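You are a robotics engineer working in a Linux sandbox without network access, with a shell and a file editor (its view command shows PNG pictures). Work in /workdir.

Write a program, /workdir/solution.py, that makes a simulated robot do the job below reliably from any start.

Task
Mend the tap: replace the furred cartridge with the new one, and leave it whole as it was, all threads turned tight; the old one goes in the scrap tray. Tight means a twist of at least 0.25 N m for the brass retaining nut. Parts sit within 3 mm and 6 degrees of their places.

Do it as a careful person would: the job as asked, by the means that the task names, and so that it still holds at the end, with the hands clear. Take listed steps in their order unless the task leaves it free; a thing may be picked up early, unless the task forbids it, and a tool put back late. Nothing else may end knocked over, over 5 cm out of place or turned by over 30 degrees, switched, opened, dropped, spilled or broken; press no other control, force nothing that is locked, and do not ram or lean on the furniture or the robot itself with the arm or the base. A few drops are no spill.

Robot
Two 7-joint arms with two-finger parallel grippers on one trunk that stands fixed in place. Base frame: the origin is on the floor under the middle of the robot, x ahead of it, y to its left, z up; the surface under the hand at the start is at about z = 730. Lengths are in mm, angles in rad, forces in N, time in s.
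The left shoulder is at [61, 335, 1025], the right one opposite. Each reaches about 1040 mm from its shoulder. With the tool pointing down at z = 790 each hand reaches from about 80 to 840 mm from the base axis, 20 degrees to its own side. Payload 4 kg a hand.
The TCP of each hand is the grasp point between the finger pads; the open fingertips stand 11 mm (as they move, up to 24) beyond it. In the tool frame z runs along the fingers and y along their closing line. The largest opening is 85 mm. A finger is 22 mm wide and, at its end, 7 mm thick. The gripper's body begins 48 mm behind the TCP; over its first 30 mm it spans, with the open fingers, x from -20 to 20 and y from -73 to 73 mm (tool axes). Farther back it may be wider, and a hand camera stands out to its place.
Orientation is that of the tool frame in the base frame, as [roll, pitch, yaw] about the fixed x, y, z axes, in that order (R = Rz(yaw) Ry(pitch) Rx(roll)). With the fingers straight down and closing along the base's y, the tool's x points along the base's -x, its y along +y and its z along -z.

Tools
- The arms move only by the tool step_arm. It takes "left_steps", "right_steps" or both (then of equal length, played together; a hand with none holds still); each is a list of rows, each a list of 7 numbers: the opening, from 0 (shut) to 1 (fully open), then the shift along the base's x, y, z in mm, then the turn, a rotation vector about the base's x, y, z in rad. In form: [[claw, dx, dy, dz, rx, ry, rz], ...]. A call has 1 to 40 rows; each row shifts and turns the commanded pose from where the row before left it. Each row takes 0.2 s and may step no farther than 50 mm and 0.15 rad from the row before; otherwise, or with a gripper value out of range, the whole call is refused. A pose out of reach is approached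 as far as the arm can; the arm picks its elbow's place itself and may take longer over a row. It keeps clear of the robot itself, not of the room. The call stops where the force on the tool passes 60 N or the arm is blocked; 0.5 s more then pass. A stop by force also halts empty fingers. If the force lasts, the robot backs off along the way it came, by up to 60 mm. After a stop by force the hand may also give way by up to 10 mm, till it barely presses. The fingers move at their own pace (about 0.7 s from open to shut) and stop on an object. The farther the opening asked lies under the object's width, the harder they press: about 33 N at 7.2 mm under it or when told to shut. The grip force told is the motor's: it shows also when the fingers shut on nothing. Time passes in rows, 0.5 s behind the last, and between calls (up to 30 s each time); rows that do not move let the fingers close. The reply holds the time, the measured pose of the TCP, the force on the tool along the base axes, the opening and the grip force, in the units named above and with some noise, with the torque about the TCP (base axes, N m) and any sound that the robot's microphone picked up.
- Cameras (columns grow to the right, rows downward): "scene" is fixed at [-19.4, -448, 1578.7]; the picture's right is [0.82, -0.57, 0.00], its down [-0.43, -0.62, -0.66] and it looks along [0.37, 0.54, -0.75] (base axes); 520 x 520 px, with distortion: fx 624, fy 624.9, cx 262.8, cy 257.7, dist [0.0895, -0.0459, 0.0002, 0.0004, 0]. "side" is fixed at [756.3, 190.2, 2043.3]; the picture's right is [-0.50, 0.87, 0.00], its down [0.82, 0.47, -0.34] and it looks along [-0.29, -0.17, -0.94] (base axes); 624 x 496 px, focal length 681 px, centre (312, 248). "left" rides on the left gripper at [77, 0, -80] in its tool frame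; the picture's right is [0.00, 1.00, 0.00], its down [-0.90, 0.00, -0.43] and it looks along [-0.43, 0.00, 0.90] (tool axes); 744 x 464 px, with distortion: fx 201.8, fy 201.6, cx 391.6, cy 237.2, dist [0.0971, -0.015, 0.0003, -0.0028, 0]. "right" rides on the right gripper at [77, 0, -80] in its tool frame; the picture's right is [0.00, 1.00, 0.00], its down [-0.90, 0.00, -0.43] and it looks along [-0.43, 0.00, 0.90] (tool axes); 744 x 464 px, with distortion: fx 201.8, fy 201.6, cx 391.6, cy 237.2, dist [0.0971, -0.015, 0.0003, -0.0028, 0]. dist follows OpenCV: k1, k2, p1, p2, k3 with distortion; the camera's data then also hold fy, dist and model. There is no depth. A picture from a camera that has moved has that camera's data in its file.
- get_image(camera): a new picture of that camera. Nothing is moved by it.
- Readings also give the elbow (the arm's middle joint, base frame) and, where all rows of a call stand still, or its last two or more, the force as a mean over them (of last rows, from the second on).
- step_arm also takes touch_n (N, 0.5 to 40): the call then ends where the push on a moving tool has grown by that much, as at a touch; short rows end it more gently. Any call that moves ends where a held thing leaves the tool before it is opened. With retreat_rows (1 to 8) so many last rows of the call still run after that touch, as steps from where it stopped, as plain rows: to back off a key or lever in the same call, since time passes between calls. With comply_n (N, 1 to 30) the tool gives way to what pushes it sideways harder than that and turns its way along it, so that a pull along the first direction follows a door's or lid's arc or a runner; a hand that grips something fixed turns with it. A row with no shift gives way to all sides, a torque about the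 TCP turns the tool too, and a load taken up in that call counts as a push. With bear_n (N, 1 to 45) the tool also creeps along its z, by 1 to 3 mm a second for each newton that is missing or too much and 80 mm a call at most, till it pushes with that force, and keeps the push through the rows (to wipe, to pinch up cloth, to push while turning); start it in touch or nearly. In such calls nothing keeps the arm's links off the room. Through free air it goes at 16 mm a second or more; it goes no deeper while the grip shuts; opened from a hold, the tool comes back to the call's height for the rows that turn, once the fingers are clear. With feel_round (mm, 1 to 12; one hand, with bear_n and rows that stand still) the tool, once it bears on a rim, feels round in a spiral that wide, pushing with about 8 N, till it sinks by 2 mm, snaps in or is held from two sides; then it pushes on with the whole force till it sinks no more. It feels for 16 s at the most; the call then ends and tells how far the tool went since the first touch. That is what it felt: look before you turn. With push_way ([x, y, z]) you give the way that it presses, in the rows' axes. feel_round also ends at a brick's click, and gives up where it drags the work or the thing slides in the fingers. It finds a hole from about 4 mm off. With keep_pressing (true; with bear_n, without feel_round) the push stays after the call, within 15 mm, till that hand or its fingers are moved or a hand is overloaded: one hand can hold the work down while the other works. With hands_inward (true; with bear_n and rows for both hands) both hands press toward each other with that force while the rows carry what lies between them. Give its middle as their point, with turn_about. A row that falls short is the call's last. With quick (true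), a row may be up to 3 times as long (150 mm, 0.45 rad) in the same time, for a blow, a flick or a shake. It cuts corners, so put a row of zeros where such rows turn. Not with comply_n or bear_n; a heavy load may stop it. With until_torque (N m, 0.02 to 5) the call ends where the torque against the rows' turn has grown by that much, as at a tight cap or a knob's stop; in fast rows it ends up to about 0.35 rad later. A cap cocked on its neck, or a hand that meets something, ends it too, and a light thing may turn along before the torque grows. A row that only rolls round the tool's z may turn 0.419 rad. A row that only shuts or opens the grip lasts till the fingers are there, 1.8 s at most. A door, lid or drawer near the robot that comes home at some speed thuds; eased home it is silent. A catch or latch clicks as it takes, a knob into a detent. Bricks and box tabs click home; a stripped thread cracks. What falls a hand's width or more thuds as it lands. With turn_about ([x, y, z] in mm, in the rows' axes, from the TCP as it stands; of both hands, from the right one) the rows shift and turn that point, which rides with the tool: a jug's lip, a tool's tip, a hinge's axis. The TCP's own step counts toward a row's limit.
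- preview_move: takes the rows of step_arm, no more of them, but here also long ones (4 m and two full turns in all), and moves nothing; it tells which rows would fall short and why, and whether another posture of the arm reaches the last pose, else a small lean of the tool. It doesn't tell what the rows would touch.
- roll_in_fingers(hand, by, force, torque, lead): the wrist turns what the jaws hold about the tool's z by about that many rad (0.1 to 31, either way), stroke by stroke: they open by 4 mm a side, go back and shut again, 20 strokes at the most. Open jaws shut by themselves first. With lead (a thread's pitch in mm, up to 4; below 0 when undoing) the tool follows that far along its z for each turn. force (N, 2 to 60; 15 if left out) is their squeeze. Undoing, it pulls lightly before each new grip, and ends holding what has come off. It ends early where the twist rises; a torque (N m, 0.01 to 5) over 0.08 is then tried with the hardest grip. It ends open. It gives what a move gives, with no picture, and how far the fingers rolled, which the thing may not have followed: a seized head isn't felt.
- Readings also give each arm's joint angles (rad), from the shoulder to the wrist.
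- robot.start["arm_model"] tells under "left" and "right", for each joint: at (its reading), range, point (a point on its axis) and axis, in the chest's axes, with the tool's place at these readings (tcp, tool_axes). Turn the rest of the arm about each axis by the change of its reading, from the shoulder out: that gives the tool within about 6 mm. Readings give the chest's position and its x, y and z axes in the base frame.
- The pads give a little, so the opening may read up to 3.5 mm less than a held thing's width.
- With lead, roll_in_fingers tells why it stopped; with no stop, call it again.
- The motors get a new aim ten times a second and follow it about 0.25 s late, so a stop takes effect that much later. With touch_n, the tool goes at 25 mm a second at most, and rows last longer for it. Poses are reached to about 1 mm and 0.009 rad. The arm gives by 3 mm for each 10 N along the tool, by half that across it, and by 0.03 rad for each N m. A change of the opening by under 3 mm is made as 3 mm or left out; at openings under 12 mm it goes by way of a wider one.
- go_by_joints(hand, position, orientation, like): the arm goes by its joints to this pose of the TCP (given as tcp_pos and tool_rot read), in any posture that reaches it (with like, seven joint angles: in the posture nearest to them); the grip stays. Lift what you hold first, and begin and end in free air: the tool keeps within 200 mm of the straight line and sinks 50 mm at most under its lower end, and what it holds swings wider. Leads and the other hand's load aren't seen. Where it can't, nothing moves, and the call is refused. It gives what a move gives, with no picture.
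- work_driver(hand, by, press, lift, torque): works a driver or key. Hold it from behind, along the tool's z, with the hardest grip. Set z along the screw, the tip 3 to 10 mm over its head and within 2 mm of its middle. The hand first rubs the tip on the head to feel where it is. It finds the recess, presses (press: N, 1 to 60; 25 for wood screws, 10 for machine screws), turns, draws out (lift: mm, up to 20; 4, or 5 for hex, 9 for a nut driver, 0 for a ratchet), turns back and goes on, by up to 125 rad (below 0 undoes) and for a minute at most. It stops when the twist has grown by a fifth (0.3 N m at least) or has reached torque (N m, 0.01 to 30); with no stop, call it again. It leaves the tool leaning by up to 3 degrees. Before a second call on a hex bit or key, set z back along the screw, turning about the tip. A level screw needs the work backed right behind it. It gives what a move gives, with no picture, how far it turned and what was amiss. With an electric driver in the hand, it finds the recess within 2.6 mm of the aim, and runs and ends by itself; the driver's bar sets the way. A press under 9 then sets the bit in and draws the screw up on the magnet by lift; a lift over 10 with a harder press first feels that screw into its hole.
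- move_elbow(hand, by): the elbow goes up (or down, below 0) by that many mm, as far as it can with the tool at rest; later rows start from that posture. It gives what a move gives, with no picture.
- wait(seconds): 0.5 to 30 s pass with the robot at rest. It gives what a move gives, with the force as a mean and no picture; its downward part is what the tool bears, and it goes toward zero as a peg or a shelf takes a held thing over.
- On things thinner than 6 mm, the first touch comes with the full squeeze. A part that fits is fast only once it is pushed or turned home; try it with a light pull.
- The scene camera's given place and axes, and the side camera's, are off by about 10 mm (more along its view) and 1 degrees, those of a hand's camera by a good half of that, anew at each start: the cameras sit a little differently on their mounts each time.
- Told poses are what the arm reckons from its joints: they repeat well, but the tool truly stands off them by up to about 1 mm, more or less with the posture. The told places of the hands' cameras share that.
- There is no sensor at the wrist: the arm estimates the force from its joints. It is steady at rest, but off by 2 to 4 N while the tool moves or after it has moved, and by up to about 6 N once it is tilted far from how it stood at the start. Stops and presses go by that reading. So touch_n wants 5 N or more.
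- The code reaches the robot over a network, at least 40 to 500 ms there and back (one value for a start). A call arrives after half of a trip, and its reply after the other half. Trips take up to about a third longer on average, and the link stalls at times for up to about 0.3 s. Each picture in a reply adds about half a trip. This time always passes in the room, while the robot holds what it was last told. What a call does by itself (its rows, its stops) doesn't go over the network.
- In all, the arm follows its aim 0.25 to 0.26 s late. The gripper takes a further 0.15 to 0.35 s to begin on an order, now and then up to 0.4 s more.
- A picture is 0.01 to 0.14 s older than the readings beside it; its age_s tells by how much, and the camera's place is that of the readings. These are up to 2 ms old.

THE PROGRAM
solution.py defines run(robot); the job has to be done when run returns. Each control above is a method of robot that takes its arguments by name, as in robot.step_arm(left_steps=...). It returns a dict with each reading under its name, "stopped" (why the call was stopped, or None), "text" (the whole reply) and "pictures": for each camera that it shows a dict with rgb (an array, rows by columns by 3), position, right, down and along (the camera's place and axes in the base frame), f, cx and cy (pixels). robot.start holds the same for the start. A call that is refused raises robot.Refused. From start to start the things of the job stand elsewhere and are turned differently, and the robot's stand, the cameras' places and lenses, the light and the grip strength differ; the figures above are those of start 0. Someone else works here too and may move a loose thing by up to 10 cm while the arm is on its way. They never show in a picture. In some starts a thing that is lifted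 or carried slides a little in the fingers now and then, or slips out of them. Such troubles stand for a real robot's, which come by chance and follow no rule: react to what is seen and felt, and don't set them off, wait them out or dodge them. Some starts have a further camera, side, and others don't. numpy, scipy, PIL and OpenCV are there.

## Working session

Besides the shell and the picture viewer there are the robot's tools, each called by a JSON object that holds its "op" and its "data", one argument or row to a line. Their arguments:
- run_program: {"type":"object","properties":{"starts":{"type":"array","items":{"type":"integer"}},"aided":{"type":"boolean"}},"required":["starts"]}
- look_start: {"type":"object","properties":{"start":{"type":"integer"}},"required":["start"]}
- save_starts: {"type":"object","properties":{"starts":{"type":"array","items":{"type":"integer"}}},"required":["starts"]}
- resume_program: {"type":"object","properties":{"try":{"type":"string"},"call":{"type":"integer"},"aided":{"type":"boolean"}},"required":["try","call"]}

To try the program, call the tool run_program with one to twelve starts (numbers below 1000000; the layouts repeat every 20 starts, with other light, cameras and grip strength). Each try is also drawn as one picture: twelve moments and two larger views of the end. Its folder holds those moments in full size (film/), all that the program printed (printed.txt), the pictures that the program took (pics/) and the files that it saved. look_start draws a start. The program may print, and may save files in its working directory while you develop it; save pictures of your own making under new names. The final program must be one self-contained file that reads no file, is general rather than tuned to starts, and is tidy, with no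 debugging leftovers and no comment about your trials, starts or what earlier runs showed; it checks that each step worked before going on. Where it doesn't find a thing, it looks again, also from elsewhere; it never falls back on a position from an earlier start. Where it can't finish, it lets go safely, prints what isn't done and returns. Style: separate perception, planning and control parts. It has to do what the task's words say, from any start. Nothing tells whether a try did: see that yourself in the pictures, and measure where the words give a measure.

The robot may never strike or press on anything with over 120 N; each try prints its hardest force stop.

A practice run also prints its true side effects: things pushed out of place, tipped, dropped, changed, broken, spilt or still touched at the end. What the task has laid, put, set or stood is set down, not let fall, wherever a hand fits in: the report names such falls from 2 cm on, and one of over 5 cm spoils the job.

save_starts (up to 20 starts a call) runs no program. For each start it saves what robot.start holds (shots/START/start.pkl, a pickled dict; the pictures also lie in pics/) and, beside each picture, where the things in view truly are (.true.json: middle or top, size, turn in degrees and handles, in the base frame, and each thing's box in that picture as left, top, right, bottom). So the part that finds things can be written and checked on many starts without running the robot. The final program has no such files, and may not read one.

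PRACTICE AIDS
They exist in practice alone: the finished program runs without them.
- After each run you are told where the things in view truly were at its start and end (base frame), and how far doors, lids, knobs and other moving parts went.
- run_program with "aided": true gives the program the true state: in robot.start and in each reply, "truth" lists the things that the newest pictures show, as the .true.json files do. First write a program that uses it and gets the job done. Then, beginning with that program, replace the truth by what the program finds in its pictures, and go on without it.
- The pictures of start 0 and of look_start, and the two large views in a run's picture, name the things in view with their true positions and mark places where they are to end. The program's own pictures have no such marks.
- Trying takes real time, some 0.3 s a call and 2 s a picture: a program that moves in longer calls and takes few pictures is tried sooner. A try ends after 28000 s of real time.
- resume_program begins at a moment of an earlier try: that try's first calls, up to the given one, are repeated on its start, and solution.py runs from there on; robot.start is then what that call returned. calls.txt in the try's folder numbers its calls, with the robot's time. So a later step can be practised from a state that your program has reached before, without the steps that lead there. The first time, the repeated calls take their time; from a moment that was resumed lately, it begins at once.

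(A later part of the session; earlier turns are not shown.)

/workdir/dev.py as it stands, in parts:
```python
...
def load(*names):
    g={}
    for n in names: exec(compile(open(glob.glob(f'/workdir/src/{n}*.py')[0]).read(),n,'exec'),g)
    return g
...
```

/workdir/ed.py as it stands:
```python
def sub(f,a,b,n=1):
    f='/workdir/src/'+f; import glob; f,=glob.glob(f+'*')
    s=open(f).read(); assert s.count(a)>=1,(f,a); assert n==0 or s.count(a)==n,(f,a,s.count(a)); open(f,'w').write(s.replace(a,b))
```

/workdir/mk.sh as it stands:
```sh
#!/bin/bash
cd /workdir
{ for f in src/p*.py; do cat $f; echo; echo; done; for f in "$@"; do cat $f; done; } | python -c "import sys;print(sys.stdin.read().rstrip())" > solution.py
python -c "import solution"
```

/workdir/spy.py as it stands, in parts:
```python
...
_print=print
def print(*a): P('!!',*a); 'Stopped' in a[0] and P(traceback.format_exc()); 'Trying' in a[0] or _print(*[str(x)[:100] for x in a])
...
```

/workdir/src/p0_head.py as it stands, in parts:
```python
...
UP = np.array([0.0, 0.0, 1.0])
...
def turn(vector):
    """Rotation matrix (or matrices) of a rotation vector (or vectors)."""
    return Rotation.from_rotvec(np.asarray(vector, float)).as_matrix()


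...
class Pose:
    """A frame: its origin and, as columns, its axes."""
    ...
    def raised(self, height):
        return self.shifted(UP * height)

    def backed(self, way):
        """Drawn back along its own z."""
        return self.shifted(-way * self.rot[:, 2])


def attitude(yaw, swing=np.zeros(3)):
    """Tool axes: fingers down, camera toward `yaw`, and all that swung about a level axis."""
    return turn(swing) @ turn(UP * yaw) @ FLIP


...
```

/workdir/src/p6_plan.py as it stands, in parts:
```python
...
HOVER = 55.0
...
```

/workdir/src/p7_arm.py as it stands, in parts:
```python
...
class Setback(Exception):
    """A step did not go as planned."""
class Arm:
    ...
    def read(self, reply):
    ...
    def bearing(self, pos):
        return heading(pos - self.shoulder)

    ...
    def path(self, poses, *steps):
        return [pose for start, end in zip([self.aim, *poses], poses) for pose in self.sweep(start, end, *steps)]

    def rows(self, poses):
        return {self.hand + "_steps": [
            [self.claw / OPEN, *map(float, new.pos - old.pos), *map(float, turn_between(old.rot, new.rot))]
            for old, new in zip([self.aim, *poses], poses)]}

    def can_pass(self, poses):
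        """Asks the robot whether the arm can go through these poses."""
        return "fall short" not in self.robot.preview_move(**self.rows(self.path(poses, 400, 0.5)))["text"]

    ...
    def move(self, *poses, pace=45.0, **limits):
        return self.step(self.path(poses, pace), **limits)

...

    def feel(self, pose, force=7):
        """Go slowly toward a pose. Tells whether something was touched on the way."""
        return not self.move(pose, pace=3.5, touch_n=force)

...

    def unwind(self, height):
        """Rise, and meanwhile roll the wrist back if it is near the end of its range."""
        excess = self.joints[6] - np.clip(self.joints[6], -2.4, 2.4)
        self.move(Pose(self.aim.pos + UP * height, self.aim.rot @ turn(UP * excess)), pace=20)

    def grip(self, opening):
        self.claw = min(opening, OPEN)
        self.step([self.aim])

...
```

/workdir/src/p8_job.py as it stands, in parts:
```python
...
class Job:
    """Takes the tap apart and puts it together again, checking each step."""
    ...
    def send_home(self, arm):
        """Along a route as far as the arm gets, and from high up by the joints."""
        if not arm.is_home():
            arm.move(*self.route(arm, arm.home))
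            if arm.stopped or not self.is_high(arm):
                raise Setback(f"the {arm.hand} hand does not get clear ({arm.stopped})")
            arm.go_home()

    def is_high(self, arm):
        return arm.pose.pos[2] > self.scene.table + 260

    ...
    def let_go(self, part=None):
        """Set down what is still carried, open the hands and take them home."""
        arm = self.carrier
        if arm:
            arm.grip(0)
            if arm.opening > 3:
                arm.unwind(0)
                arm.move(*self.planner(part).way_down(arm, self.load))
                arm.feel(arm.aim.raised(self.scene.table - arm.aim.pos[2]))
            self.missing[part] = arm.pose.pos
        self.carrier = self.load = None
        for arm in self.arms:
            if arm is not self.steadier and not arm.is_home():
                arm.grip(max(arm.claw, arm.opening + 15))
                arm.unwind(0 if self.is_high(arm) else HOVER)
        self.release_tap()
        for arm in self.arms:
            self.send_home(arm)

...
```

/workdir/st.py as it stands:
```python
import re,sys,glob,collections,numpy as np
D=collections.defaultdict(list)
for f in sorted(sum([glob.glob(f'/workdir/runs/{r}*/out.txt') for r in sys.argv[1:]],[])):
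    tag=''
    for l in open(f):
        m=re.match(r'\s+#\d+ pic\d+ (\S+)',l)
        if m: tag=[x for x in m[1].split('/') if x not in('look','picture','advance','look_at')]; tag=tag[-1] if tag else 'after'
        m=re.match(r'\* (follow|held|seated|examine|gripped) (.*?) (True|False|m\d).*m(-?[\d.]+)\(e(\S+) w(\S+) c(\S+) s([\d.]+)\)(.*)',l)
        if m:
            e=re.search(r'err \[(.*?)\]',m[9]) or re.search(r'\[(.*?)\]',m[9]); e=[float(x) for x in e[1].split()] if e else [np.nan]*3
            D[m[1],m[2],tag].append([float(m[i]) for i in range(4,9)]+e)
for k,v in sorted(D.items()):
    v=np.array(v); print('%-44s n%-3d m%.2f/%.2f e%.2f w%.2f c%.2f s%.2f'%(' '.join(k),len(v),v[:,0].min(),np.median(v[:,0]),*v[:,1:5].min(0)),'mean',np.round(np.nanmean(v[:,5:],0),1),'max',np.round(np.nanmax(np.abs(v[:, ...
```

{"op": "resume_program", "data": {
  "try": "040_start153",
  "call": 47
}}

```text
start 153: the program ran to its end; ended at 113 s after 3 calls; force stops 0; side effects: none; picture: runs/044_start153/film.png
truly, at the start (base frame, mm): new cartridge middle [534.0, 270.0, 769.0], turned 174.0 degrees; chrome dome cover middle [481.0, -120.0, 845.0], turned -90.0 degrees; chrome tap lever middle [450.0, -120.0, 881.0], turned -90.0 degrees; scrap tray top [439.0, -395.0, 734.0], turned -100.0 degrees; spares board middle [410.0, 215.0, 734.0], turned -57.0 degrees; scrap tray middle [439.0, -395.0, 744.0], turned -100.0 degrees; mixer tap body middle [465.0, -120.0, 783.0], turned -90.0 degrees; mixer tap leaflet middle [775.0, -188.0, 863.0], turned -99.0 degrees
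truly, at the end (base frame, mm): new cartridge middle [534.0, 270.0, 769.0], turned 174.0 degrees; chrome dome cover middle [481.0, -120.0, 845.0], turned -90.0 degrees; chrome tap lever middle [460.0, 18.0, 743.0], turned -90.0 degrees; furred cartridge middle [481.0, -120.0, 841.0], turned -90.0 degrees; scrap tray top [439.0, -395.0, 734.0], turned -100.0 degrees; mixer tap body middle [465.0, -120.0, 783.0], turned -90.0 degrees; spares board middle [410.0, 215.0, 734.0], turned -57.0 degrees; mixer tap leaflet middle [775.0, -188.0, 863.0], turned -99.0 degrees; scrap tray middle [439.0, -395.0, 744.0], turned -100.0 degrees
[1.693, 1.016, 1.173, 1.976, 1.916, -0.379, -3.018]
solution.py:878: RuntimeWarning: overflow encountered in multiply
  self.room = cv2.distanceTransform(free.astype(np.uint8), cv2.DIST_L2, 5) * CELL
topped)
    ~~~~~~~~~~^^
  File "solution.py", line 1637, in let_go
    self.send_home(arm)
    ~~~~~~~~~~~~~~^^^^^
  File "solution.py", line 1271, in send_home
    raise Setback(f"the {arm.hand} hand does not get clear ({arm.stopped})")
<run_path>.Setback: the right hand does not get clear (None)
```

```bash
cd /workdir && head -5 runs/044_start153/out.txt | cut -c1-150; python - <<'E'
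import pickle,numpy as np
L=pickle.load(open('runs/044_start153/log.pkl','rb'))
for i,(tag,r) in enumerate(L):
    print(i,str(tag)[:40],np.round(r['right_joint angles'],2),np.round(r['right_tcp_pos']),np.round(r['right_tool_rot'],2),np.round(r['right_elbow']))
E
```

```text
  #1 t111 let_go r [482.0, 17.5, 830.8] F [0.4, -1.4, 1.3] Tz 0.28 op 85.1   
  #2 t112 let_go r [482.0, 17.9, 831.9] F [1.0, -0.8, 1.4] Tz 0.2 op 85.1   REACH
  #3 t113 send_home r [482.1, 17.9, 831.8] F [1.0, -0.7, 1.4] Tz 0.19 op 85.1   REACH
Traceback (most recent call last):
  File "solution.py", line 1757, in run
0 start [ 1.69  1.02  1.17  1.98  1.92 -0.38 -3.02] [482.  17. 831.] [ 3.13 -0.66  0.01] [  26.   29. 1241.]
1 let_go [ 1.69  1.02  1.17  1.97  1.92 -0.38 -3.02] [482.  18. 831.] [ 3.13 -0.66  0.01] [  25.   29. 1241.]
2 let_go [ 1.7   1.02  1.18  1.97  1.92 -0.38 -3.02] [482.  18. 832.] [ 3.13 -0.66  0.01] [  25.   29. 1241.]
3 send_home [ 1.69  1.02  1.18  1.97  1.92 -0.38 -3.02] [482.  18. 832.] [ 3.13 -0.66  0.01] [  25.   29. 1241.]
```

```bash
cd /workdir && cat > res2.py <<'E'

def _run(robot):
    job=Job(robot); arm=job.arms[0]; a=arm.aim
    T={'up':[a.raised(55)],'roll+':[Pose(a.pos,a.rot@turn(UP*.6))],'roll-':[Pose(a.pos,a.rot@turn(-UP*.6))],
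       'unlean':[Pose(a.pos+UP*55,attitude(0)),Pose(a.pos+UP*200,attitude(0))],'unlean0':[Pose(a.pos,attitude(0)),Pose(a.pos+UP*200,attitude(0))],'back':[a.backed(55)],
       'yaw+':[Pose(a.pos+UP*55,turn(UP*.6)@a.rot)],'yaw-':[Pose(a.pos+UP*55,turn(-UP*.6)@a.rot)],'home':[arm.home]}
    for k,v in T.items(): _print(k,robot.preview_move(**arm.rows(arm.path(v)))['text'][:260])
E
./mk.sh spy.py res2.py
```

```text
(no output)
```

{"op": "resume_program", "data": {
  "try": "040_start153",
  "call": 47
}}

```text
start 153: the program ran to its end; ended at 111 s after 9 calls; force stops 0; side effects: none; picture: runs/045_start153/film.png
truly, at the start (base frame, mm): new cartridge middle [534.0, 270.0, 769.0], turned 174.0 degrees; chrome dome cover middle [481.0, -120.0, 845.0], turned -90.0 degrees; chrome tap lever middle [450.0, -120.0, 881.0], turned -90.0 degrees; scrap tray top [439.0, -395.0, 734.0], turned -100.0 degrees; spares board middle [410.0, 215.0, 734.0], turned -57.0 degrees; scrap tray middle [439.0, -395.0, 744.0], turned -100.0 degrees; mixer tap body middle [465.0, -120.0, 783.0], turned -90.0 degrees; mixer tap leaflet middle [775.0, -188.0, 863.0], turned -99.0 degrees
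truly, at the end (base frame, mm): new cartridge middle [534.0, 270.0, 769.0], turned 174.0 degrees; chrome dome cover middle [481.0, -120.0, 845.0], turned -90.0 degrees; chrome tap lever middle [460.0, 18.0, 743.0], turned -90.0 degrees; furred cartridge middle [481.0, -120.0, 841.0], turned -90.0 degrees; scrap tray top [439.0, -395.0, 734.0], turned -100.0 degrees; mixer tap body middle [465.0, -120.0, 783.0], turned -90.0 degrees; spares board middle [410.0, 215.0, 734.0], turned -57.0 degrees; mixer tap leaflet middle [775.0, -188.0, 863.0], turned -99.0 degrees; scrap tray middle [439.0, -395.0, 744.0], turned -100.0 degrees
up right hand would fall short: row 1, 2 (row 1: the arm would meet the robot's body; short by 27.0 mm and 0.0 rad; another posture of the arm reaches the last pose)
roll+ right hand would fall short: row 1, 2, 3, 4, 5 (row 1: the arm would meet the robot's body; short by 0.0 mm and 0.07 rad; another posture of the arm reaches the last pose)
roll- every row is in reach
unlean right hand would fall short: row 9 (row 9: joint 6, 7 at its end (1 is at the shoulder); short by 25.0 mm and 0.0 rad; another posture of the arm reaches the last pose)
unlean0 right hand would fall short: row 10 (row 10: joint 6, 7 at its end (1 is at the shoulder); short by 21.0 mm and 0.0 rad; another posture of the arm reaches the last pose)
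back right hand would fall short: row 1, 2 (row 1: the arm would meet the robot's body; short by 28.0 mm and 0.0 rad; another posture of the arm reaches the last pose)
yaw+ every row is in reach
yaw- right hand would fall short: row 1, 2, 3, 4, 5, 6, 7, 8 (row 1: the arm would meet the robot's body; short by 7.0 mm and 0.07 rad; another posture of the arm reaches the last pose)
home every row is in reach
```

```bash
cd /workdir && python - <<'E'
from ed import sub
s=open('src/p7_arm.py').read()
a=s.index('    def unwind('); b=s.index('    def grip(')
s=s[:a]+s[b:]
s=s.replace('''    def feel(self''','''    def climb(self):
        """Rise a little; where the arm is in its own way, turn the hand meanwhile. Tells whether that could be done."""
        above = self.aim.pos + UP * HOVER
        for rot in [turn(UP * angle) @ self.aim.rot for angle in (0, 0.6, -0.6)] + [attitude(self.bearing(above))]:
            if self.can_pass([Pose(above, rot)]):
                return self.move(Pose(above, rot), pace=20) and np.linalg.norm(self.pose.pos - above) < HOVER / 2
        return False

    def feel(self''')
open('src/p7_arm.py','w').write(s)
sub('p8','''            if arm.stopped or not self.is_high(arm):
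                raise Setback(f"the {arm.hand} hand does not get clear ({arm.stopped})")
''','''            while arm.stopped or not self.is_high(arm):
                if arm.stopped or not arm.climb():
                    raise Setback(f"the {arm.hand} hand does not get clear ({arm.stopped})")
''')
sub('p8','''                arm.unwind(0)
''','')
sub('p8','''                arm.unwind(0 if self.is_high(arm) else HOVER)
''','''                if not self.is_high(arm):
                    arm.climb()
''')
E
cat > res2.py <<'E'

def _run(robot):
    job=Job(robot); arm=job.arms[0]
    job.send_home(arm); _print(arm.joints, arm.pose.pos, arm.stopped)
E
./mk.sh spy.py res2.py
```

```text
(no output)
```

{"op": "resume_program", "data": {
  "try": "040_start153",
  "call": 47
}}

```text
start 153: the program ran to its end; ended at 127 s after 9 calls; force stops 0; side effects: none; picture: runs/046_start153/film.png
truly, at the start (base frame, mm): new cartridge middle [534.0, 270.0, 769.0], turned 174.0 degrees; chrome dome cover middle [481.0, -120.0, 845.0], turned -90.0 degrees; chrome tap lever middle [450.0, -120.0, 881.0], turned -90.0 degrees; scrap tray top [439.0, -395.0, 734.0], turned -100.0 degrees; spares board middle [410.0, 215.0, 734.0], turned -57.0 degrees; scrap tray middle [439.0, -395.0, 744.0], turned -100.0 degrees; mixer tap body middle [465.0, -120.0, 783.0], turned -90.0 degrees; mixer tap leaflet middle [775.0, -188.0, 863.0], turned -99.0 degrees
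truly, at the end (base frame, mm): new cartridge middle [534.0, 270.0, 769.0], turned 174.0 degrees; red limiter ring middle [481.0, -120.0, 855.0], turned -90.0 degrees; chrome dome cover middle [481.0, -120.0, 845.0], turned -90.0 degrees; chrome tap lever middle [460.0, 18.0, 743.0], turned -90.0 degrees; furred cartridge middle [481.0, -120.0, 841.0], turned -90.0 degrees; scrap tray top [439.0, -395.0, 734.0], turned -100.0 degrees; scrap tray middle [439.0, -395.0, 744.0], turned -100.0 degrees; spares board middle [410.0, 215.0, 734.0], turned -57.0 degrees; mixer tap body middle [465.0, -120.0, 783.0], turned -90.0 degrees; mixer tap leaflet middle [775.0, -188.0, 863.0], turned -99.0 degrees
[-0.002, 0.258, 0.016, 1.447, -0.002, 1.435, 0.014] [ 479.7 -335.  1079.9] None
```

```bash
cd /workdir && head -14 runs/046_start153/out.txt | cut -c1-170
```

```text
  #1 t111 send_home r [482.0, 17.5, 830.8] F [0.4, -1.2, 1.0] Tz 0.27 op 85.1   REACH
  #2 preview right hand would fall short: row 1 (row 1: the arm would meet the robot's body; short by 55.0 mm and 0.0 rad; another posture of the arm reaches the last pos
  #4 t114 send_home r [482.5, 18.3, 886.0] F [-0.2, -1.9, -0.1] Tz 0.29 op 85.1   
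  #6 t115 send_home r [482.2, 17.7, 941.3] F [-1.2, -2.4, 1.5] Tz 0.22 op 85.1   
  #8 t116 send_home r [482.4, 18.0, 996.0] F [1.5, -1.0, 2.1] Tz 0.32 op 85.1   
  #9 t127 send_home r [479.7, -335.0, 1079.9] F [2.1, -0.1, 0.1] Tz 0.0 op 85.1   
cpu 0.395077318
```

```bash
cd /workdir && sed -i 's/self.scene.table + 260/self.scene.table + 290/' src/p8_job.py && ./mk.sh spy.py && awk 'length>120' src/*.py; rm -f runs/0[0-2]*/log.pkl; df -h /workdir | tail -1
```

```text
/dev/vda        252G  7.4G   74G  10% /
```

{"op": "run_program", "data": {
  "starts": [155,156,157,158,159,160,161,162,163,164,165,166],
  "aided": true
}}

```text
start 155: the program ran to its end; ended at 777 s after 477 calls; force stops 0; side effects: none; picture: runs/047_start155/film.png
truly, at the start (base frame, mm): new cartridge middle [456.0, 155.0, 747.0], turned 159.0 degrees; chrome dome cover middle [531.0, -70.0, 845.0], turned -90.0 degrees; chrome tap lever middle [500.0, -70.0, 881.0], turned -90.0 degrees; scrap tray top [391.0, -339.0, 734.0], turned -77.0 degrees; mixer tap body middle [515.0, -70.0, 783.0], turned -90.0 degrees; scrap tray middle [391.0, -339.0, 744.0], turned -77.0 degrees; spares board middle [468.0, 264.0, 734.0], turned -111.0 degrees
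truly, at the end (base frame, mm): new cartridge middle [532.0, -70.0, 841.0], turned -20.0 degrees; chrome dome cover middle [531.0, -70.0, 845.0], turned -88.0 degrees; chrome tap lever middle [500.0, -70.0, 881.0], turned -90.0 degrees; furred cartridge middle [392.0, -339.0, 773.0], turned -90.0 degrees; scrap tray top [391.0, -339.0, 734.0], turned -77.0 degrees; spares board middle [468.0, 264.0, 734.0], turned -111.0 degrees; scrap tray middle [391.0, -339.0, 744.0], turned -77.0 degrees; mixer tap body middle [515.0, -70.0, 783.0], turned -90.0 degrees
The tap is mended.

start 156: the program ran to its end; ended at 742 s after 440 calls; force stops 0; side effects: none; picture: runs/047_start156/film.png
truly, at the start (base frame, mm): new cartridge middle [309.0, 185.0, 747.0], turned 67.0 degrees; chrome dome cover middle [431.0, -70.0, 845.0], turned -90.0 degrees; chrome tap lever middle [400.0, -70.0, 881.0], turned -90.0 degrees; scrap tray top [390.0, -321.0, 734.0], turned -110.0 degrees; scrap tray middle [390.0, -321.0, 744.0], turned -110.0 degrees; mixer tap leaflet middle [696.0, -198.0, 863.0], turned -79.0 degrees; mixer tap body middle [415.0, -70.0, 783.0], turned -90.0 degrees; spares board middle [422.0, 165.0, 734.0], turned -111.0 degrees
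truly, at the end (base frame, mm): new cartridge middle [432.0, -70.0, 841.0], turned -79.0 degrees; chrome dome cover middle [431.0, -70.0, 845.0], turned -90.0 degrees; chrome tap lever middle [400.0, -70.0, 881.0], turned -90.0 degrees; furred cartridge middle [390.0, -322.0, 773.0], turned -90.0 degrees; scrap tray top [390.0, -321.0, 734.0], turned -110.0 degrees; scrap tray middle [390.0, -321.0, 744.0], turned -110.0 degrees; mixer tap leaflet middle [696.0, -198.0, 863.0], turned -79.0 degrees; spares board middle [422.0, 165.0, 734.0], turned -111.0 degrees; mixer tap body middle [415.0, -70.0, 783.0], turned -90.0 degrees
The tap is mended.

start 157: the program ran to its end; ended at 730 s after 465 calls; force stops 0; side effects: none; picture: runs/047_start157/film.png
truly, at the start (base frame, mm): new cartridge middle [560.0, 363.0, 777.0], turned 6.0 degrees; chrome dome cover middle [581.0, 80.0, 845.0], turned -90.0 degrees; chrome tap lever middle [550.0, 80.0, 881.0], turned -90.0 degrees; scrap tray top [485.0, -227.0, 734.0], turned -114.0 degrees; scrap tray middle [485.0, -227.0, 744.0], turned -114.0 degrees; mixer tap body middle [565.0, 80.0, 783.0], turned -90.0 degrees; spares board middle [592.0, 386.0, 734.0], turned -67.0 degrees
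truly, at the end (base frame, mm): new cartridge middle [581.0, 80.0, 841.0], turned 9.0 degrees; red limiter ring middle [580.0, 80.0, 855.0], turned -90.0 degrees; chrome dome cover middle [581.0, 80.0, 845.0], turned -91.0 degrees; chrome tap lever middle [550.0, 80.0, 881.0], turned -90.0 degrees; furred cartridge middle [485.0, -227.0, 773.0], turned -90.0 degrees; scrap tray top [485.0, -227.0, 734.0], turned -114.0 degrees; scrap tray middle [485.0, -227.0, 744.0], turned -114.0 degrees; spares board middle [592.0, 386.0, 734.0], turned -67.0 degrees; mixer tap body middle [565.0, 80.0, 783.0], turned -90.0 degrees
The tap is mended.

start 158: the program ran to its end; ended at 2816 s after 782 calls; force stops 0; side effects: none; picture: runs/047_start158/film.png
truly, at the start (base frame, mm): new cartridge middle [628.0, 308.0, 769.0], turned -9.0 degrees; chrome dome cover middle [581.0, -20.0, 845.0], turned -90.0 degrees; chrome tap lever middle [550.0, -20.0, 881.0], turned -90.0 degrees; scrap tray top [491.0, -342.0, 734.0], turned -83.0 degrees; spares board middle [478.0, 224.0, 734.0], turned -76.0 degrees; mixer tap body middle [565.0, -20.0, 783.0], turned -90.0 degrees; scrap tray middle [491.0, -342.0, 744.0], turned -83.0 degrees
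truly, at the end (base frame, mm): new cartridge middle [582.0, -20.0, 841.0], turned 46.0 degrees; chrome dome cover middle [581.0, -20.0, 845.0], turned -91.0 degrees; chrome tap lever middle [550.0, -20.0, 882.0], turned -90.0 degrees; furred cartridge middle [490.0, -340.0, 773.0], turned -90.0 degrees; scrap tray top [491.0, -342.0, 734.0], turned -83.0 degrees; scrap tray middle [491.0, -342.0, 744.0], turned -83.0 degrees; spares board middle [478.0, 224.0, 734.0], turned -76.0 degrees
Stopped: the lever is not to be found. Not done: fit the lever, check the tray.

start 159: the program ran to its end; ended at 2578 s after 736 calls; force stops 0; side effects: none; picture: runs/047_start159/film.png
truly, at the start (base frame, mm): new cartridge middle [455.0, 315.0, 777.0], turned -128.0 degrees; chrome dome cover middle [481.0, -20.0, 845.0], turned -90.0 degrees; chrome tap lever middle [450.0, -20.0, 881.0], turned -90.0 degrees; scrap tray top [464.0, -338.0, 734.0], turned -87.0 degrees; scrap tray middle [464.0, -338.0, 744.0], turned -87.0 degrees; mixer tap body middle [465.0, -20.0, 783.0], turned -90.0 degrees; spares board middle [486.0, 294.0, 734.0], turned -109.0 degrees; mixer tap leaflet middle [737.0, -1.0, 863.0], turned -94.0 degrees
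truly, at the end (base frame, mm): new cartridge middle [481.0, -19.0, 841.0], turned -128.0 degrees; chrome dome cover middle [481.0, -19.0, 845.0], turned -103.0 degrees; chrome tap lever middle [450.0, -20.0, 882.0], turned -89.0 degrees; furred cartridge middle [464.0, -338.0, 773.0], turned -90.0 degrees; scrap tray top [464.0, -338.0, 734.0], turned -87.0 degrees; scrap tray middle [464.0, -338.0, 744.0], turned -87.0 degrees; spares board middle [486.0, 294.0, 734.0], turned -109.0 degrees
Stopped: the lever is not to be found. Not done: fit the lever, check the tray.

start 160: the program ran to its end; ended at 724 s after 600 calls; force stops 0; side effects: none; picture: runs/047_start160/film.png
truly, at the start (base frame, mm): new cartridge middle [309.0, 232.0, 747.0], turned 56.0 degrees; chrome dome cover middle [431.0, -20.0, 845.0], turned -90.0 degrees; chrome tap lever middle [400.0, -20.0, 881.0], turned -90.0 degrees; scrap tray top [407.0, -274.0, 734.0], turned -119.0 degrees; scrap tray middle [407.0, -274.0, 744.0], turned -119.0 degrees; spares board middle [427.0, 207.0, 734.0], turned -126.0 degrees; mixer tap body middle [415.0, -20.0, 783.0], turned -90.0 degrees; mixer tap leaflet middle [694.0, 91.0, 863.0], turned -95.0 degrees
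truly, at the end (base frame, mm): new cartridge middle [317.0, 303.0, 747.0], turned -90.0 degrees; black pressure ring middle [278.0, 33.0, 734.0], turned -89.0 degrees; red limiter ring middle [340.0, -151.0, 734.0], turned -90.0 degrees; brass retaining nut middle [261.0, -81.0, 742.0], turned -128.0 degrees; chrome dome cover middle [529.0, -178.0, 752.0], turned -90.0 degrees; chrome tap lever middle [284.0, 106.0, 743.0], turned -93.0 degrees; furred cartridge middle [408.0, -274.0, 773.0], turned -90.0 degrees; scrap tray top [407.0, -274.0, 734.0], turned -119.0 degrees; scrap tray middle [407.0, -274.0, 744.0], turned -119.0 degrees; spares board middle [427.0, 207.0, 734.0], turned -126.0 degrees; mixer tap leaflet middle [694.0, 91.0, 863.0], turned -95.0 degrees
Stopped: the new cartridge could not be brought to its place. Not done: fit the new cartridge, fit t

start 161: the program ran to its end; ended at 2668 s after 718 calls; force stops 0; side effects: none; picture: runs/047_start161/film.png
truly, at the start (base frame, mm): new cartridge middle [552.0, 160.0, 769.0], turned -35.0 degrees; chrome dome cover middle [581.0, -70.0, 845.0], turned -90.0 degrees; chrome tap lever middle [550.0, -70.0, 881.0], turned -90.0 degrees; scrap tray top [530.0, -333.0, 734.0], turned -127.0 degrees; scrap tray middle [530.0, -333.0, 744.0], turned -127.0 degrees; mixer tap body middle [565.0, -70.0, 783.0], turned -90.0 degrees; spares board middle [592.0, 263.0, 734.0], turned -128.0 degrees
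truly, at the end (base frame, mm): new cartridge middle [582.0, -70.0, 841.0], turned -36.0 degrees; chrome dome cover middle [581.0, -70.0, 845.0], turned -89.0 degrees; chrome tap lever middle [550.0, -69.0, 882.0], turned -91.0 degrees; furred cartridge middle [534.0, -329.0, 773.0], turned -90.0 degrees; scrap tray top [530.0, -333.0, 734.0], turned -127.0 degrees; scrap tray middle [530.0, -333.0, 744.0], turned -127.0 degrees; spares board middle [592.0, 263.0, 734.0], turned -128.0 degrees; mixer tap body middle [566.0, -70.0, 783.0], turned -90.0 degrees
Stopped: the lever is not to be found. Not done: fit the lever, check the tray.

start 162: the program ran to its end; ended at 776 s after 443 calls; force stops 0; side effects: none; picture: runs/047_start162/film.png
truly, at the start (base frame, mm): new cartridge middle [367.0, 184.0, 769.0], turned 95.0 degrees; chrome dome cover middle [531.0, -70.0, 845.0], turned -90.0 degrees; chrome tap lever middle [500.0, -70.0, 881.0], turned -90.0 degrees; scrap tray top [505.0, -385.0, 734.0], turned -85.0 degrees; spares board middle [499.0, 164.0, 734.0], turned -71.0 degrees; scrap tray middle [505.0, -385.0, 744.0], turned -85.0 degrees; mixer tap body middle [515.0, -70.0, 783.0], turned -90.0 degrees; mixer tap leaflet middle [817.0, -116.0, 863.0], turned -78.0 degrees
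truly, at the end (base frame, mm): new cartridge middle [531.0, -70.0, 841.0], turned 94.0 degrees; red limiter ring middle [531.0, -70.0, 855.0], turned -91.0 degrees; brass retaining nut middle [531.0, -70.0, 838.0], turned 116.0 degrees; chrome dome cover middle [531.0, -70.0, 845.0], turned -91.0 degrees; chrome tap lever middle [499.0, -70.0, 881.0], turned -90.0 degrees; furred cartridge middle [505.0, -384.0, 773.0], turned -90.0 degrees; scrap tray top [505.0, -385.0, 734.0], turned -85.0 degrees; scrap tray middle [505.0, -385.0, 744.0], turned -85.0 degrees; spares board middle [499.0, 164.0, 734.0], turned -71.0 degrees; mixer tap body middle [515.0, -70.0, 783.0], turned -90.0 degrees
The tap is mended.

start 163: the program ran to its end; ended at 805 s after 445 calls; force stops 0; side effects: none; picture: runs/047_start163/film.png
truly, at the start (base frame, mm): new cartridge middle [484.0, 341.0, 747.0], turned -38.0 degrees; chrome dome cover middle [581.0, -20.0, 845.0], turned -90.0 degrees; chrome tap lever middle [550.0, -20.0, 881.0], turned -90.0 degrees; scrap tray top [484.0, -320.0, 734.0], turned -116.0 degrees; spares board middle [435.0, 235.0, 734.0], turned -128.0 degrees; scrap tray middle [484.0, -320.0, 744.0], turned -116.0 degrees; mixer tap body middle [565.0, -20.0, 783.0], turned -90.0 degrees
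truly, at the end (base frame, mm): new cartridge middle [582.0, -20.0, 841.0], turned 177.0 degrees; chrome dome cover middle [581.0, -20.0, 845.0], turned -97.0 degrees; chrome tap lever middle [550.0, -20.0, 881.0], turned -89.0 degrees; furred cartridge middle [483.0, -320.0, 773.0], turned -90.0 degrees; scrap tray top [484.0, -320.0, 734.0], turned -116.0 degrees; scrap tray middle [484.0, -320.0, 744.0], turned -116.0 degrees; spares board middle [435.0, 235.0, 734.0], turned -128.0 degrees
The tap is mended.

start 164: the program ran to its end; ended at 693 s after 449 calls; force stops 0; side effects: none; picture: runs/047_start164/film.png
truly, at the start (base frame, mm): new cartridge middle [465.0, 299.0, 769.0], turned 154.0 degrees; chrome dome cover middle [631.0, -70.0, 845.0], turned -90.0 degrees; chrome tap lever middle [600.0, -70.0, 881.0], turned -90.0 degrees; scrap tray top [513.0, -376.0, 734.0], turned -56.0 degrees; scrap tray middle [513.0, -376.0, 744.0], turned -56.0 degrees; spares board middle [543.0, 158.0, 734.0], turned -80.0 degrees; mixer tap body middle [615.0, -70.0, 783.0], turned -90.0 degrees
truly, at the end (base frame, mm): new cartridge middle [632.0, -69.0, 841.0], turned 155.0 degrees; red limiter ring middle [631.0, -70.0, 855.0], turned -90.0 degrees; brass retaining nut middle [631.0, -70.0, 838.0], turned -115.0 degrees; chrome dome cover middle [631.0, -70.0, 845.0], turned -118.0 degrees; chrome tap lever middle [600.0, -69.0, 881.0], turned -90.0 degrees; furred cartridge middle [514.0, -375.0, 773.0], turned -90.0 degrees; scrap tray top [513.0, -376.0, 734.0], turned -56.0 degrees; scrap tray middle [513.0, -376.0, 744.0], turned -56.0 degrees; spares board middle [543.0, 158.0, 734.0], turned -80.0 degrees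; mixer tap body middle [615.0, -70.0, 783.0], turned -90.0 degrees
The tap is mended.

start 165: the program ran to its end; ended at 975 s after 460 calls; force stops 0; side effects: none; picture: runs/047_start165/film.png
truly, at the start (base frame, mm): new cartridge middle [537.0, 193.0, 747.0], turned 104.0 degrees; chrome dome cover middle [531.0, -70.0, 845.0], turned -90.0 degrees; chrome tap lever middle [500.0, -70.0, 881.0], turned -90.0 degrees; scrap tray top [531.0, -312.0, 734.0], turned -123.0 degrees; spares board middle [424.0, 217.0, 734.0], turned -78.0 degrees; mixer tap body middle [515.0, -70.0, 783.0], turned -90.0 degrees; scrap tray middle [531.0, -312.0, 744.0], turned -123.0 degrees
truly, at the end (base frame, mm): new cartridge middle [531.0, -70.0, 841.0], turned 108.0 degrees; chrome dome cover middle [530.0, -70.0, 845.0], turned -90.0 degrees; chrome tap lever middle [499.0, -70.0, 881.0], turned -90.0 degrees; furred cartridge middle [531.0, -313.0, 773.0], turned -89.0 degrees; scrap tray top [531.0, -312.0, 734.0], turned -123.0 degrees; scrap tray middle [531.0, -312.0, 744.0], turned -123.0 degrees; spares board middle [424.0, 217.0, 734.0], turned -78.0 degrees; mixer tap body middle [515.0, -70.0, 783.0], turned -89.0 degrees
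The tap is mended.

start 166: the program ran to its end; ended at 724 s after 428 calls; force stops 0; side effects: none; picture: runs/047_start166/film.png
truly, at the start (base frame, mm): new cartridge middle [419.0, 389.0, 769.0], turned -72.0 degrees; chrome dome cover middle [431.0, -20.0, 845.0], turned -90.0 degrees; chrome tap lever middle [400.0, -20.0, 881.0], turned -90.0 degrees; scrap tray top [303.0, -336.0, 734.0], turned -86.0 degrees; mixer tap body middle [415.0, -20.0, 783.0], turned -90.0 degrees; spares board middle [401.0, 287.0, 734.0], turned -105.0 degrees; mixer tap leaflet middle [719.0, -120.0, 863.0], turned -82.0 degrees; scrap tray middle [303.0, -336.0, 744.0], turned -86.0 degrees
truly, at the end (base frame, mm): new cartridge middle [432.0, -20.0, 841.0], turned -72.0 degrees; chrome dome cover middle [431.0, -20.0, 845.0], turned -94.0 degrees; chrome tap lever middle [400.0, -20.0, 881.0], turned -90.0 degrees; furred cartridge middle [303.0, -337.0, 773.0], turned 144.0 degrees; scrap tray top [303.0, -336.0, 734.0], turned -86.0 degrees; spares board middle [401.0, 287.0, 734.0], turned -105.0 degrees; scrap tray middle [303.0, -336.0, 744.0], turned -86.0 degrees; mixer tap leaflet middle [719.0, -120.0, 863.0], turned -82.0 degrees
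The tap is mended.
```

```bash
cd /workdir; for s in 155 156 157 158 159 160 161 162 163 164 165 166; do echo "== $s"; grep '^!!' runs/047_start$s/out.txt | cut -c1-130 | uniq -c | head -6; done; for s in 158 159 161; do grep -m1 -B26 '^!!.*lever' runs/047_start$s/out.txt | grep -v 'pic\|send_home' | sed 's/advance\///; s/): the force on the tool changed by as m/TOUCH/' | cut -c1-140 | tail -19; done
```

```text
== 155
      1 !! Trying again: the fingers shut to 0.0 mm on the pressure ring
      1 !! The tap is mended.
== 156
      1 !! The tap is mended.
== 157
      1 !! Trying again: the right hand did not arrive (stopped in row 9 (right hand): the force on the tool changed by as much as was ask
      1 !! The tap is mended.
== 158
      1 !! Trying again: the left hand did not arrive (stopped in row 12 (left hand): the held thing left the tool; the commanded pose is 
      1 !! Trying again: the lever was not felt
      1 !! Stopped: the lever is not to be found. Not done: fit the lever, check the tray.
== 159
      1 !! Trying again: the lever was not felt
      1 !! Stopped: the lever is not to be found. Not done: fit the lever, check the tray.
== 160
      1 !! Stopped: the new cartridge could not be brought to its place. Not done: fit the new cartridge, fit the pressure ring, fit the r
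== 161
      1 !! Trying again: the lever was not felt
      1 !! Stopped: the lever is not to be found. Not done: fit the lever, check the tray.
== 162
      1 !! The tap is mended.
== 163
      1 !! The tap is mended.
== 164
      1 !! The tap is mended.
== 165
      1 !! The tap is mended.
== 166
      1 !! The tap is mended.
* gripped lever True m0.74(e0.74 w0.73 c0.56 s0.77) err [-0.  -0.4 -0. ] tilt 0/0 moved [-0.5  0.3  0. ]
  #431 t754 take l [590.8, 121.5, 771.3] F [0.6, 2.7, -0.4] Tz 0.0 op 38.1   
  #432 t758 mount/insert/travel l [546.2, -21.4, 927.0] F [-0.2, 2.1, -0.9] Tz 0.03 op 38.1   
* held lever m0.57(e0.57 w0.64 c0.64 s0.80) -> m0.57(e0.57 w0.64 c0.64 s0.80) moved [ 0.  0. -0.] 0.0deg err [-1.3 -0.2  0. ] tilt 0/0
* follow tap True m0.45(e0.45 w0.46 c0.76 s2.24) err [-0.8 -0.6 -0.5] tilt 0/0 0s
  #434 t759 mount/insert l [581.1, -21.2, 922.0] F [1.6, 0.2, -2.4] Tz -0.04 op 38.1   
  #435 t760 mount/insert l [580.8, -20.9, 922.4] F [2.3, 1.0, -3.9] Tz 0.05 op 38.1   
  #436 t762 mount/insert l [581.2, -20.8, 910.8] F [0.5, 1.1, -1.9] Tz 0.21 op 38.1   
  #437 t763 mount/insert l [581.8, -20.8, 901.0] F [2.1, 1.1, -1.8] Tz 0.04 op 38.1   
  #438 t764 mount/insert l [581.8, -21.0, 900.3] F [1.6, 1.8, -1.9] Tz 0.01 op 38.1   
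  #439 t765 mount/insert l [581.8, -21.0, 900.4] F [1.5, 1.5, -1.8] Tz 0.01 op 38.1   
  #440 t766 mount/insert l [581.4, -20.8, 895.3] F [2.9, 2.3, -0.6] Tz 0.12 op 38.1 : the force on the tool changed by as much  
  #441 t768 mount/insert l [581.4, -20.8, 895.2] F [1.8, 2.0, -0.1] Tz 0.13 op 38.1 : the force on the tool changed by as much  
  #442 t769 mount/open_hand l [581.4, -20.8, 895.2] F [1.8, 1.7, -0.7] Tz 0.13 op 58.5   
  #443 t771 mount/open_hand l [581.0, -20.6, 949.7] F [1.4, 2.5, -1.6] Tz -0.01 op 58.5   
  #444 t772 mount/press l [581.2, -20.8, 950.1] F [1.1, 2.8, -0.9] Tz -0.01 op 10.4   
  #445 t773 mount/press l [579.7, -20.4, 929.8] F [0.2, 2.9, 0.6] Tz 0.03 op 10.0   
  #446 t775 mount/press l [580.2, -20.8, 917.0] F [1.0, 2.5, 3.8] Tz 0.12 op 10.4   
!! Trying again: the lever was not felt
  #404 t680 take l [493.1, 117.0, 755.2] F [-0.4, 1.1, 0.5] Tz 0.14 op 37.9   
* gripped lever True m0.80(e0.80 w0.84 c0.57 s0.87) err [ 0.3  0.7 -0. ] tilt 0/0 moved [-0.7 -0.3  0. ]
  #406 t682 take l [492.9, 116.9, 770.3] F [-0.8, -0.7, -1.4] Tz -0.11 op 37.9   
  #407 t685 mount/insert/travel l [446.2, -18.8, 926.1] F [-1.4, -1.0, -1.7] Tz 0.13 op 37.9   
* held lever m0.65(e0.65 w0.66 c0.63 s0.87) -> m0.65(e0.65 w0.66 c0.63 s0.87) moved [0. 0. 0.] 0.0deg err [ 0.3 -0.1  0. ] tilt 0/0
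* follow tap True m0.49(e0.49 w0.48 c0.74 s2.18) err [-0.1  0.5 -0.5] tilt 0/0 0s
  #409 t687 mount/insert l [482.5, -19.4, 920.5] F [-2.0, 0.5, -0.5] Tz -0.06 op 37.9   
  #410 t688 mount/insert l [481.8, -19.0, 911.1] F [-1.3, -1.1, 0.3] Tz 0.0 op 37.9   
  #411 t689 mount/insert l [481.8, -19.3, 911.3] F [-1.3, -0.9, -0.3] Tz 0.12 op 37.9   
  #412 t690 mount/insert l [482.2, -19.1, 912.0] F [-1.5, -0.2, -0.3] Tz 0.1 op 37.9   
  #413 t692 mount/insert l [482.1, -19.3, 899.5] F [0.1, -1.3, 0.1] Tz -0.05 op 37.9   
  #414 t693 mount/insert l [482.3, -19.2, 894.5] F [-0.2, -0.6, 1.6] Tz 0.02 op 37.9 : the force on the tool changed by as much  
  #415 t695 mount/insert l [482.4, -19.3, 894.5] F [-0.3, -1.2, 0.9] Tz 0.08 op 37.9 : the force on the tool changed by as much  
  #416 t696 mount/open_hand l [482.3, -19.3, 894.4] F [-0.2, -1.6, 0.6] Tz 0.09 op 58.0   
  #417 t697 mount/open_hand l [482.6, -19.1, 949.5] F [-1.0, -1.0, -2.1] Tz -0.04 op 58.0   
  #418 t699 mount/press l [482.3, -19.1, 949.2] F [-1.1, -0.9, -1.8] Tz -0.01 op 9.9   
  #419 t700 mount/press l [481.5, -19.7, 928.9] F [-1.5, -1.5, 1.8] Tz -0.13 op 9.9   
  #420 t701 mount/press l [481.2, -19.9, 916.9] F [-1.4, 1.2, 6.4] Tz -0.1 op 9.9   
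!! Trying again: the lever was not felt
  #396 t678 take l [625.4, 69.9, 755.2] F [-0.1, -0.9, -0.1] Tz -0.11 op 38.0   
* gripped lever True m0.85(e0.85 w0.70 c0.61 s0.95) err [-0.8  0.1 -0. ] tilt 0/0 moved [-0.2  0.4  0. ]
  #398 t680 take l [625.2, 70.0, 770.5] F [-1.1, -0.9, -2.3] Tz 0.1 op 38.0   
  #399 t684 mount/insert/travel l [546.7, -70.3, 925.9] F [1.3, -1.5, -1.0] Tz 0.06 op 38.0   
* held lever m0.66(e0.66 w0.60 c0.66 s0.95) -> m0.66(e0.66 w0.60 c0.66 s0.95) moved [0.  0.  0.1] 0.0deg err [-0.6  0.1 -0.1] tilt 0/0
* follow tap True m0.47(e0.47 w0.49 c0.73 s2.27) err [-1.8  0.8 -0.5] tilt 0/0 0s
  #401 t686 mount/insert l [580.7, -69.7, 921.4] F [2.0, -1.0, -1.0] Tz -0.05 op 38.0   
  #402 t687 mount/insert l [581.5, -69.7, 910.6] F [1.7, 0.0, -0.2] Tz 0.09 op 38.0   
  #403 t688 mount/insert l [581.4, -69.4, 911.7] F [2.7, -1.0, -1.5] Tz 0.14 op 38.0   
  #404 t689 mount/insert l [581.5, -69.8, 899.4] F [1.2, 0.9, -2.4] Tz 0.07 op 38.0   
  #405 t690 mount/insert l [581.4, -69.6, 899.6] F [2.9, -0.2, -2.4] Tz 0.04 op 38.0   
  #406 t692 mount/insert l [581.4, -69.5, 894.5] F [1.8, -0.5, -0.1] Tz 0.12 op 38.0 : the force on the tool changed by as much  
  #407 t693 mount/insert l [581.4, -69.6, 894.5] F [2.0, 0.1, -0.1] Tz 0.06 op 38.0 : the force on the tool changed by as much  
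  #408 t694 mount/open_hand l [580.5, -68.9, 894.5] F [1.3, 0.6, -1.1] Tz 0.06 op 58.4   
  #409 t695 mount/open_hand l [580.9, -69.3, 949.5] F [1.2, -1.1, -1.3] Tz 0.04 op 58.4   
  #410 t697 mount/press l [581.1, -69.4, 949.1] F [0.5, -1.0, -0.4] Tz 0.11 op 10.4   
  #411 t698 mount/press l [580.7, -69.2, 928.4] F [0.7, 0.0, 0.4] Tz -0.15 op 10.4   
  #412 t700 mount/press l [580.5, -70.2, 916.3] F [0.0, -0.3, 4.9] Tz 0.08 op 10.4   
!! Trying again: the lever was not felt
```

```bash
cd /workdir && for s in 158 159 161; do sed -n '/lever was not felt/,$p' runs/047_start$s/out.txt | grep '^\* ' | cut -c1-130 | head -9; echo; done; python st.py 047 | grep 'seated\|follow lever'; grep '^\* plan new' runs/047_start160/out.txt | cut -c1-130 | head -12
```

```text
* search lever ['m0.47(e0.55 w0.53 c0.76 s0.51) [446.  -9. 747.]'] err [ -89.4    9.3 -137.1] tilt 90/0 65s
* search lever ['m0.12(e0.12 w0.11 c0.41 s1.00) [453.  41. 747.]'] err [ -99.    45.8 -137.1] tilt 90/0 8s
* examine lever False m0.09(e0.21 w0.08 c0.33 s1.00) 
* search lever ['m0.23(e0.23 w0.21 c0.93 s0.61) [542. -58. 762.]'] err [  -3.3  -23.9 -120.5] tilt 0/0 26s
* examine lever False m0.23(e0.23 w0.30 c0.93 s0.89) 
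* search lever []  0s
* examine lever False m0.23(e0.23 w0.30 c0.93 s0.89) 
* search lever ['m0.16(e0.22 w0.16 c0.78 s0.46) [512. -23. 747.]'] err [ -36.2  -17.7 -137.1] tilt 90/0 7s
* examine lever False m0.05(e0.06 w0.05 c0.30 s0.71) 

* search lever ['m0.48(e0.54 w0.37 c0.92 s1.00) [464. -20. 881.]'] err [-0.5  0.2 -1.4] tilt 0/0 71s
* search lever ['m0.20(e0.20 w0.19 c0.94 s0.91) [513.  14. 765.]'] err [  64.4   19.  -118.6] tilt 90/0 25s
* examine lever False m0.08(e0.15 w0.14 c0.90 s0.32) 
* search lever ['m0.07(e0.09 w0.07 c0.36 s0.52) [401. -31. 744.]'] err [ -39.     0.6 -139. ] tilt 0/0 1s
* examine lever False m0.06(e0.18 w0.15 c0.25 s0.33) 
* search lever ['m0.22(e0.22 w0.24 c0.73 s0.81) [545. -29. 744.]'] err [  95.4  -24.2 -139. ] tilt 0/0 22s
* examine lever False m0.00(e0.41 w0.11 c0.07 s0.08) 
* search lever ['m0.25(e0.26 w0.19 c0.73 s0.98) [463.  47. 759.]'] err [  27.5   67.6 -121.6] tilt 178/0 26s
* examine lever False m0.25(e0.25 w0.22 c0.92 s0.71) 

* search lever ['m0.43(e0.54 w0.33 c0.90 s0.95) [564. -69. 882.]'] err [-1.2 -0.1 -1.1] tilt 0/0 69s
* search lever ['m0.22(e0.23 w0.22 c0.92 s0.56) [584. -84. 759.]'] err [  22.2  -24.4 -121.6] tilt 178/0 26s
* examine lever False m0.21(e0.22 w0.26 c0.93 s0.56) 
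* search lever ['m0.22(e0.22 w0.23 c0.87 s0.83) [ 615. -135.  747.]'] err [  50.3  -65.  -137.1] tilt 90/0 21s
* examine lever False m0.05(e0.14 w0.15 c0.82 s0.20) 
* search lever ['m0.11(e0.12 w0.08 c0.44 s1.00) [470.  -7. 747.]'] err [ -83.    47.9 -137.1] tilt 90/0 4s
* examine lever False m0.07(e0.22 w0.09 c0.25 s0.95) 
* search lever ['m0.20(e0.22 w0.32 c0.91 s0.56) [597. -82. 759.]'] err [  48.2  -28.2 -121.6] tilt 178/0 25s
* examine lever False m0.05(e0.11 w0.04 c0.92 s0.85) 

follow lever after                           n12  m0.50/0.55 e0.57 w0.39 c0.68 s0.67 mean [ 0. -0.  0.] max [1.8 1.8 0. ]
follow lever approach                        n13  m0.31/0.70 e0.32 w0.29 c0.40 s1.00 mean [ 1.5 -0.3  0. ] max [16.2  1.3  0. ]
seated dome cover mount                      n11  m0.55/0.58 e0.55 w0.53 c0.84 s0.90 mean [ 0.   0.  -0.1] max [0.  0.  0.4]
seated lever mount                           n8   m0.44/0.51 e0.44 w0.34 c0.89 s0.68 mean [ 0.   0.  -1.1] max [0.  0.4 1.5]
seated limiter ring mount                    n11  m0.40/0.47 e0.40 w0.39 c0.55 s0.77 mean [0.  0.  0.3] max [0.  0.  1.6]
seated new cartridge mount                   n11  m0.43/0.45 e0.43 w0.33 c0.69 s0.69 mean [ 0.   0.  -0.1] max [0.  0.  0.8]
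seated pressure ring mount                   n11  m0.31/0.39 e0.34 w0.24 c0.71 s0.68 mean [0.  0.  1.1] max [0.  0.  2.5]
seated retaining nut mount                   n11  m0.39/0.44 e0.39 w0.39 c0.64 s0.86 mean [ 0.  0. -1.] max [0.  0.  1.6]
* plan new cartridge left [326. 221. 762.] [-0.55  0.   -0.  ] -> [442. 336. 747.] 90 False   2.6s
* plan new cartridge left [285. 200. 761.] [-0.19  0.06  0.29] -> [442. 336. 747.] 90 False   0.5s
* plan new cartridge left [264. 198. 761.] [ 0.1  -0.03  0.3 ] -> [355. 303. 747.] 90 False   0.8s
* plan new cartridge left [263. 198. 761.] [ 0.1  -0.03  0.3 ] -> [355. 303. 747.] 90 False   0.9s
* plan new cartridge left [340. 302. 761.] [ 0.  -0.   0.3] -> [355. 303. 747.] 90 False   3.1s
* plan new cartridge left [340. 302. 761.] [ 0.  -0.   0.3] -> [355. 303. 747.] 90 False   0.9s
* plan new cartridge left [340. 300. 761.] [-0.  -0.   0.3] -> [355. 303. 747.] 90 False   3.1s
* plan new cartridge left [339. 300. 761.] [ 0.  -0.   0.3] -> [355. 303. 747.] 90 False   0.8s
* plan new cartridge left [339. 309. 761.] [ 0.01 -0.    0.3 ] -> [355. 303. 747.] 90 False   2.8s
* plan new cartridge left [339. 309. 761.] [ 0.01 -0.    0.3 ] -> [355. 303. 747.] 90 False   0.7s
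* plan new cartridge left [339. 309. 761.] [ 0.01 -0.    0.3 ] -> [355. 303. 747.] 90 False   2.9s
* plan new cartridge left [339. 309. 761.] [ 0.01 -0.    0.3 ] -> [355. 303. 747.] 90 False   0.8s/workdir/st.py:13: RuntimeWarning: Mean of empty slice
  v=np.array(v); print('%-44s n%-3d m%.2f/%.2f e%.2f w%.2f c%.2f s%.2f'%(' '.join(k),len(v),v[:,0].min(),np.median(v[:,0]),*v[:,1:5].min(0)),'mean',np.round(np.nanmean(v[:,5:],0),1),'max',np.round(np.nanmax(np.abs(v[:,5:]),0),1))
/workdir/st.py:13: RuntimeWarning: All-NaN slice encountered
  v=np.array(v); print('%-44s n%-3d m%.2f/%.2f e%.2f w%.2f c%.2f s%.2f'%(' '.join(k),len(v),v[:,0].min(),np.median(v[:,0]),*v[:,1:5].min(0)),'mean',np.round(np.nanmean(v[:,5:],0),1),'max',np.round(np.nanmax(np.abs(v[:,5:]),0),1))
```

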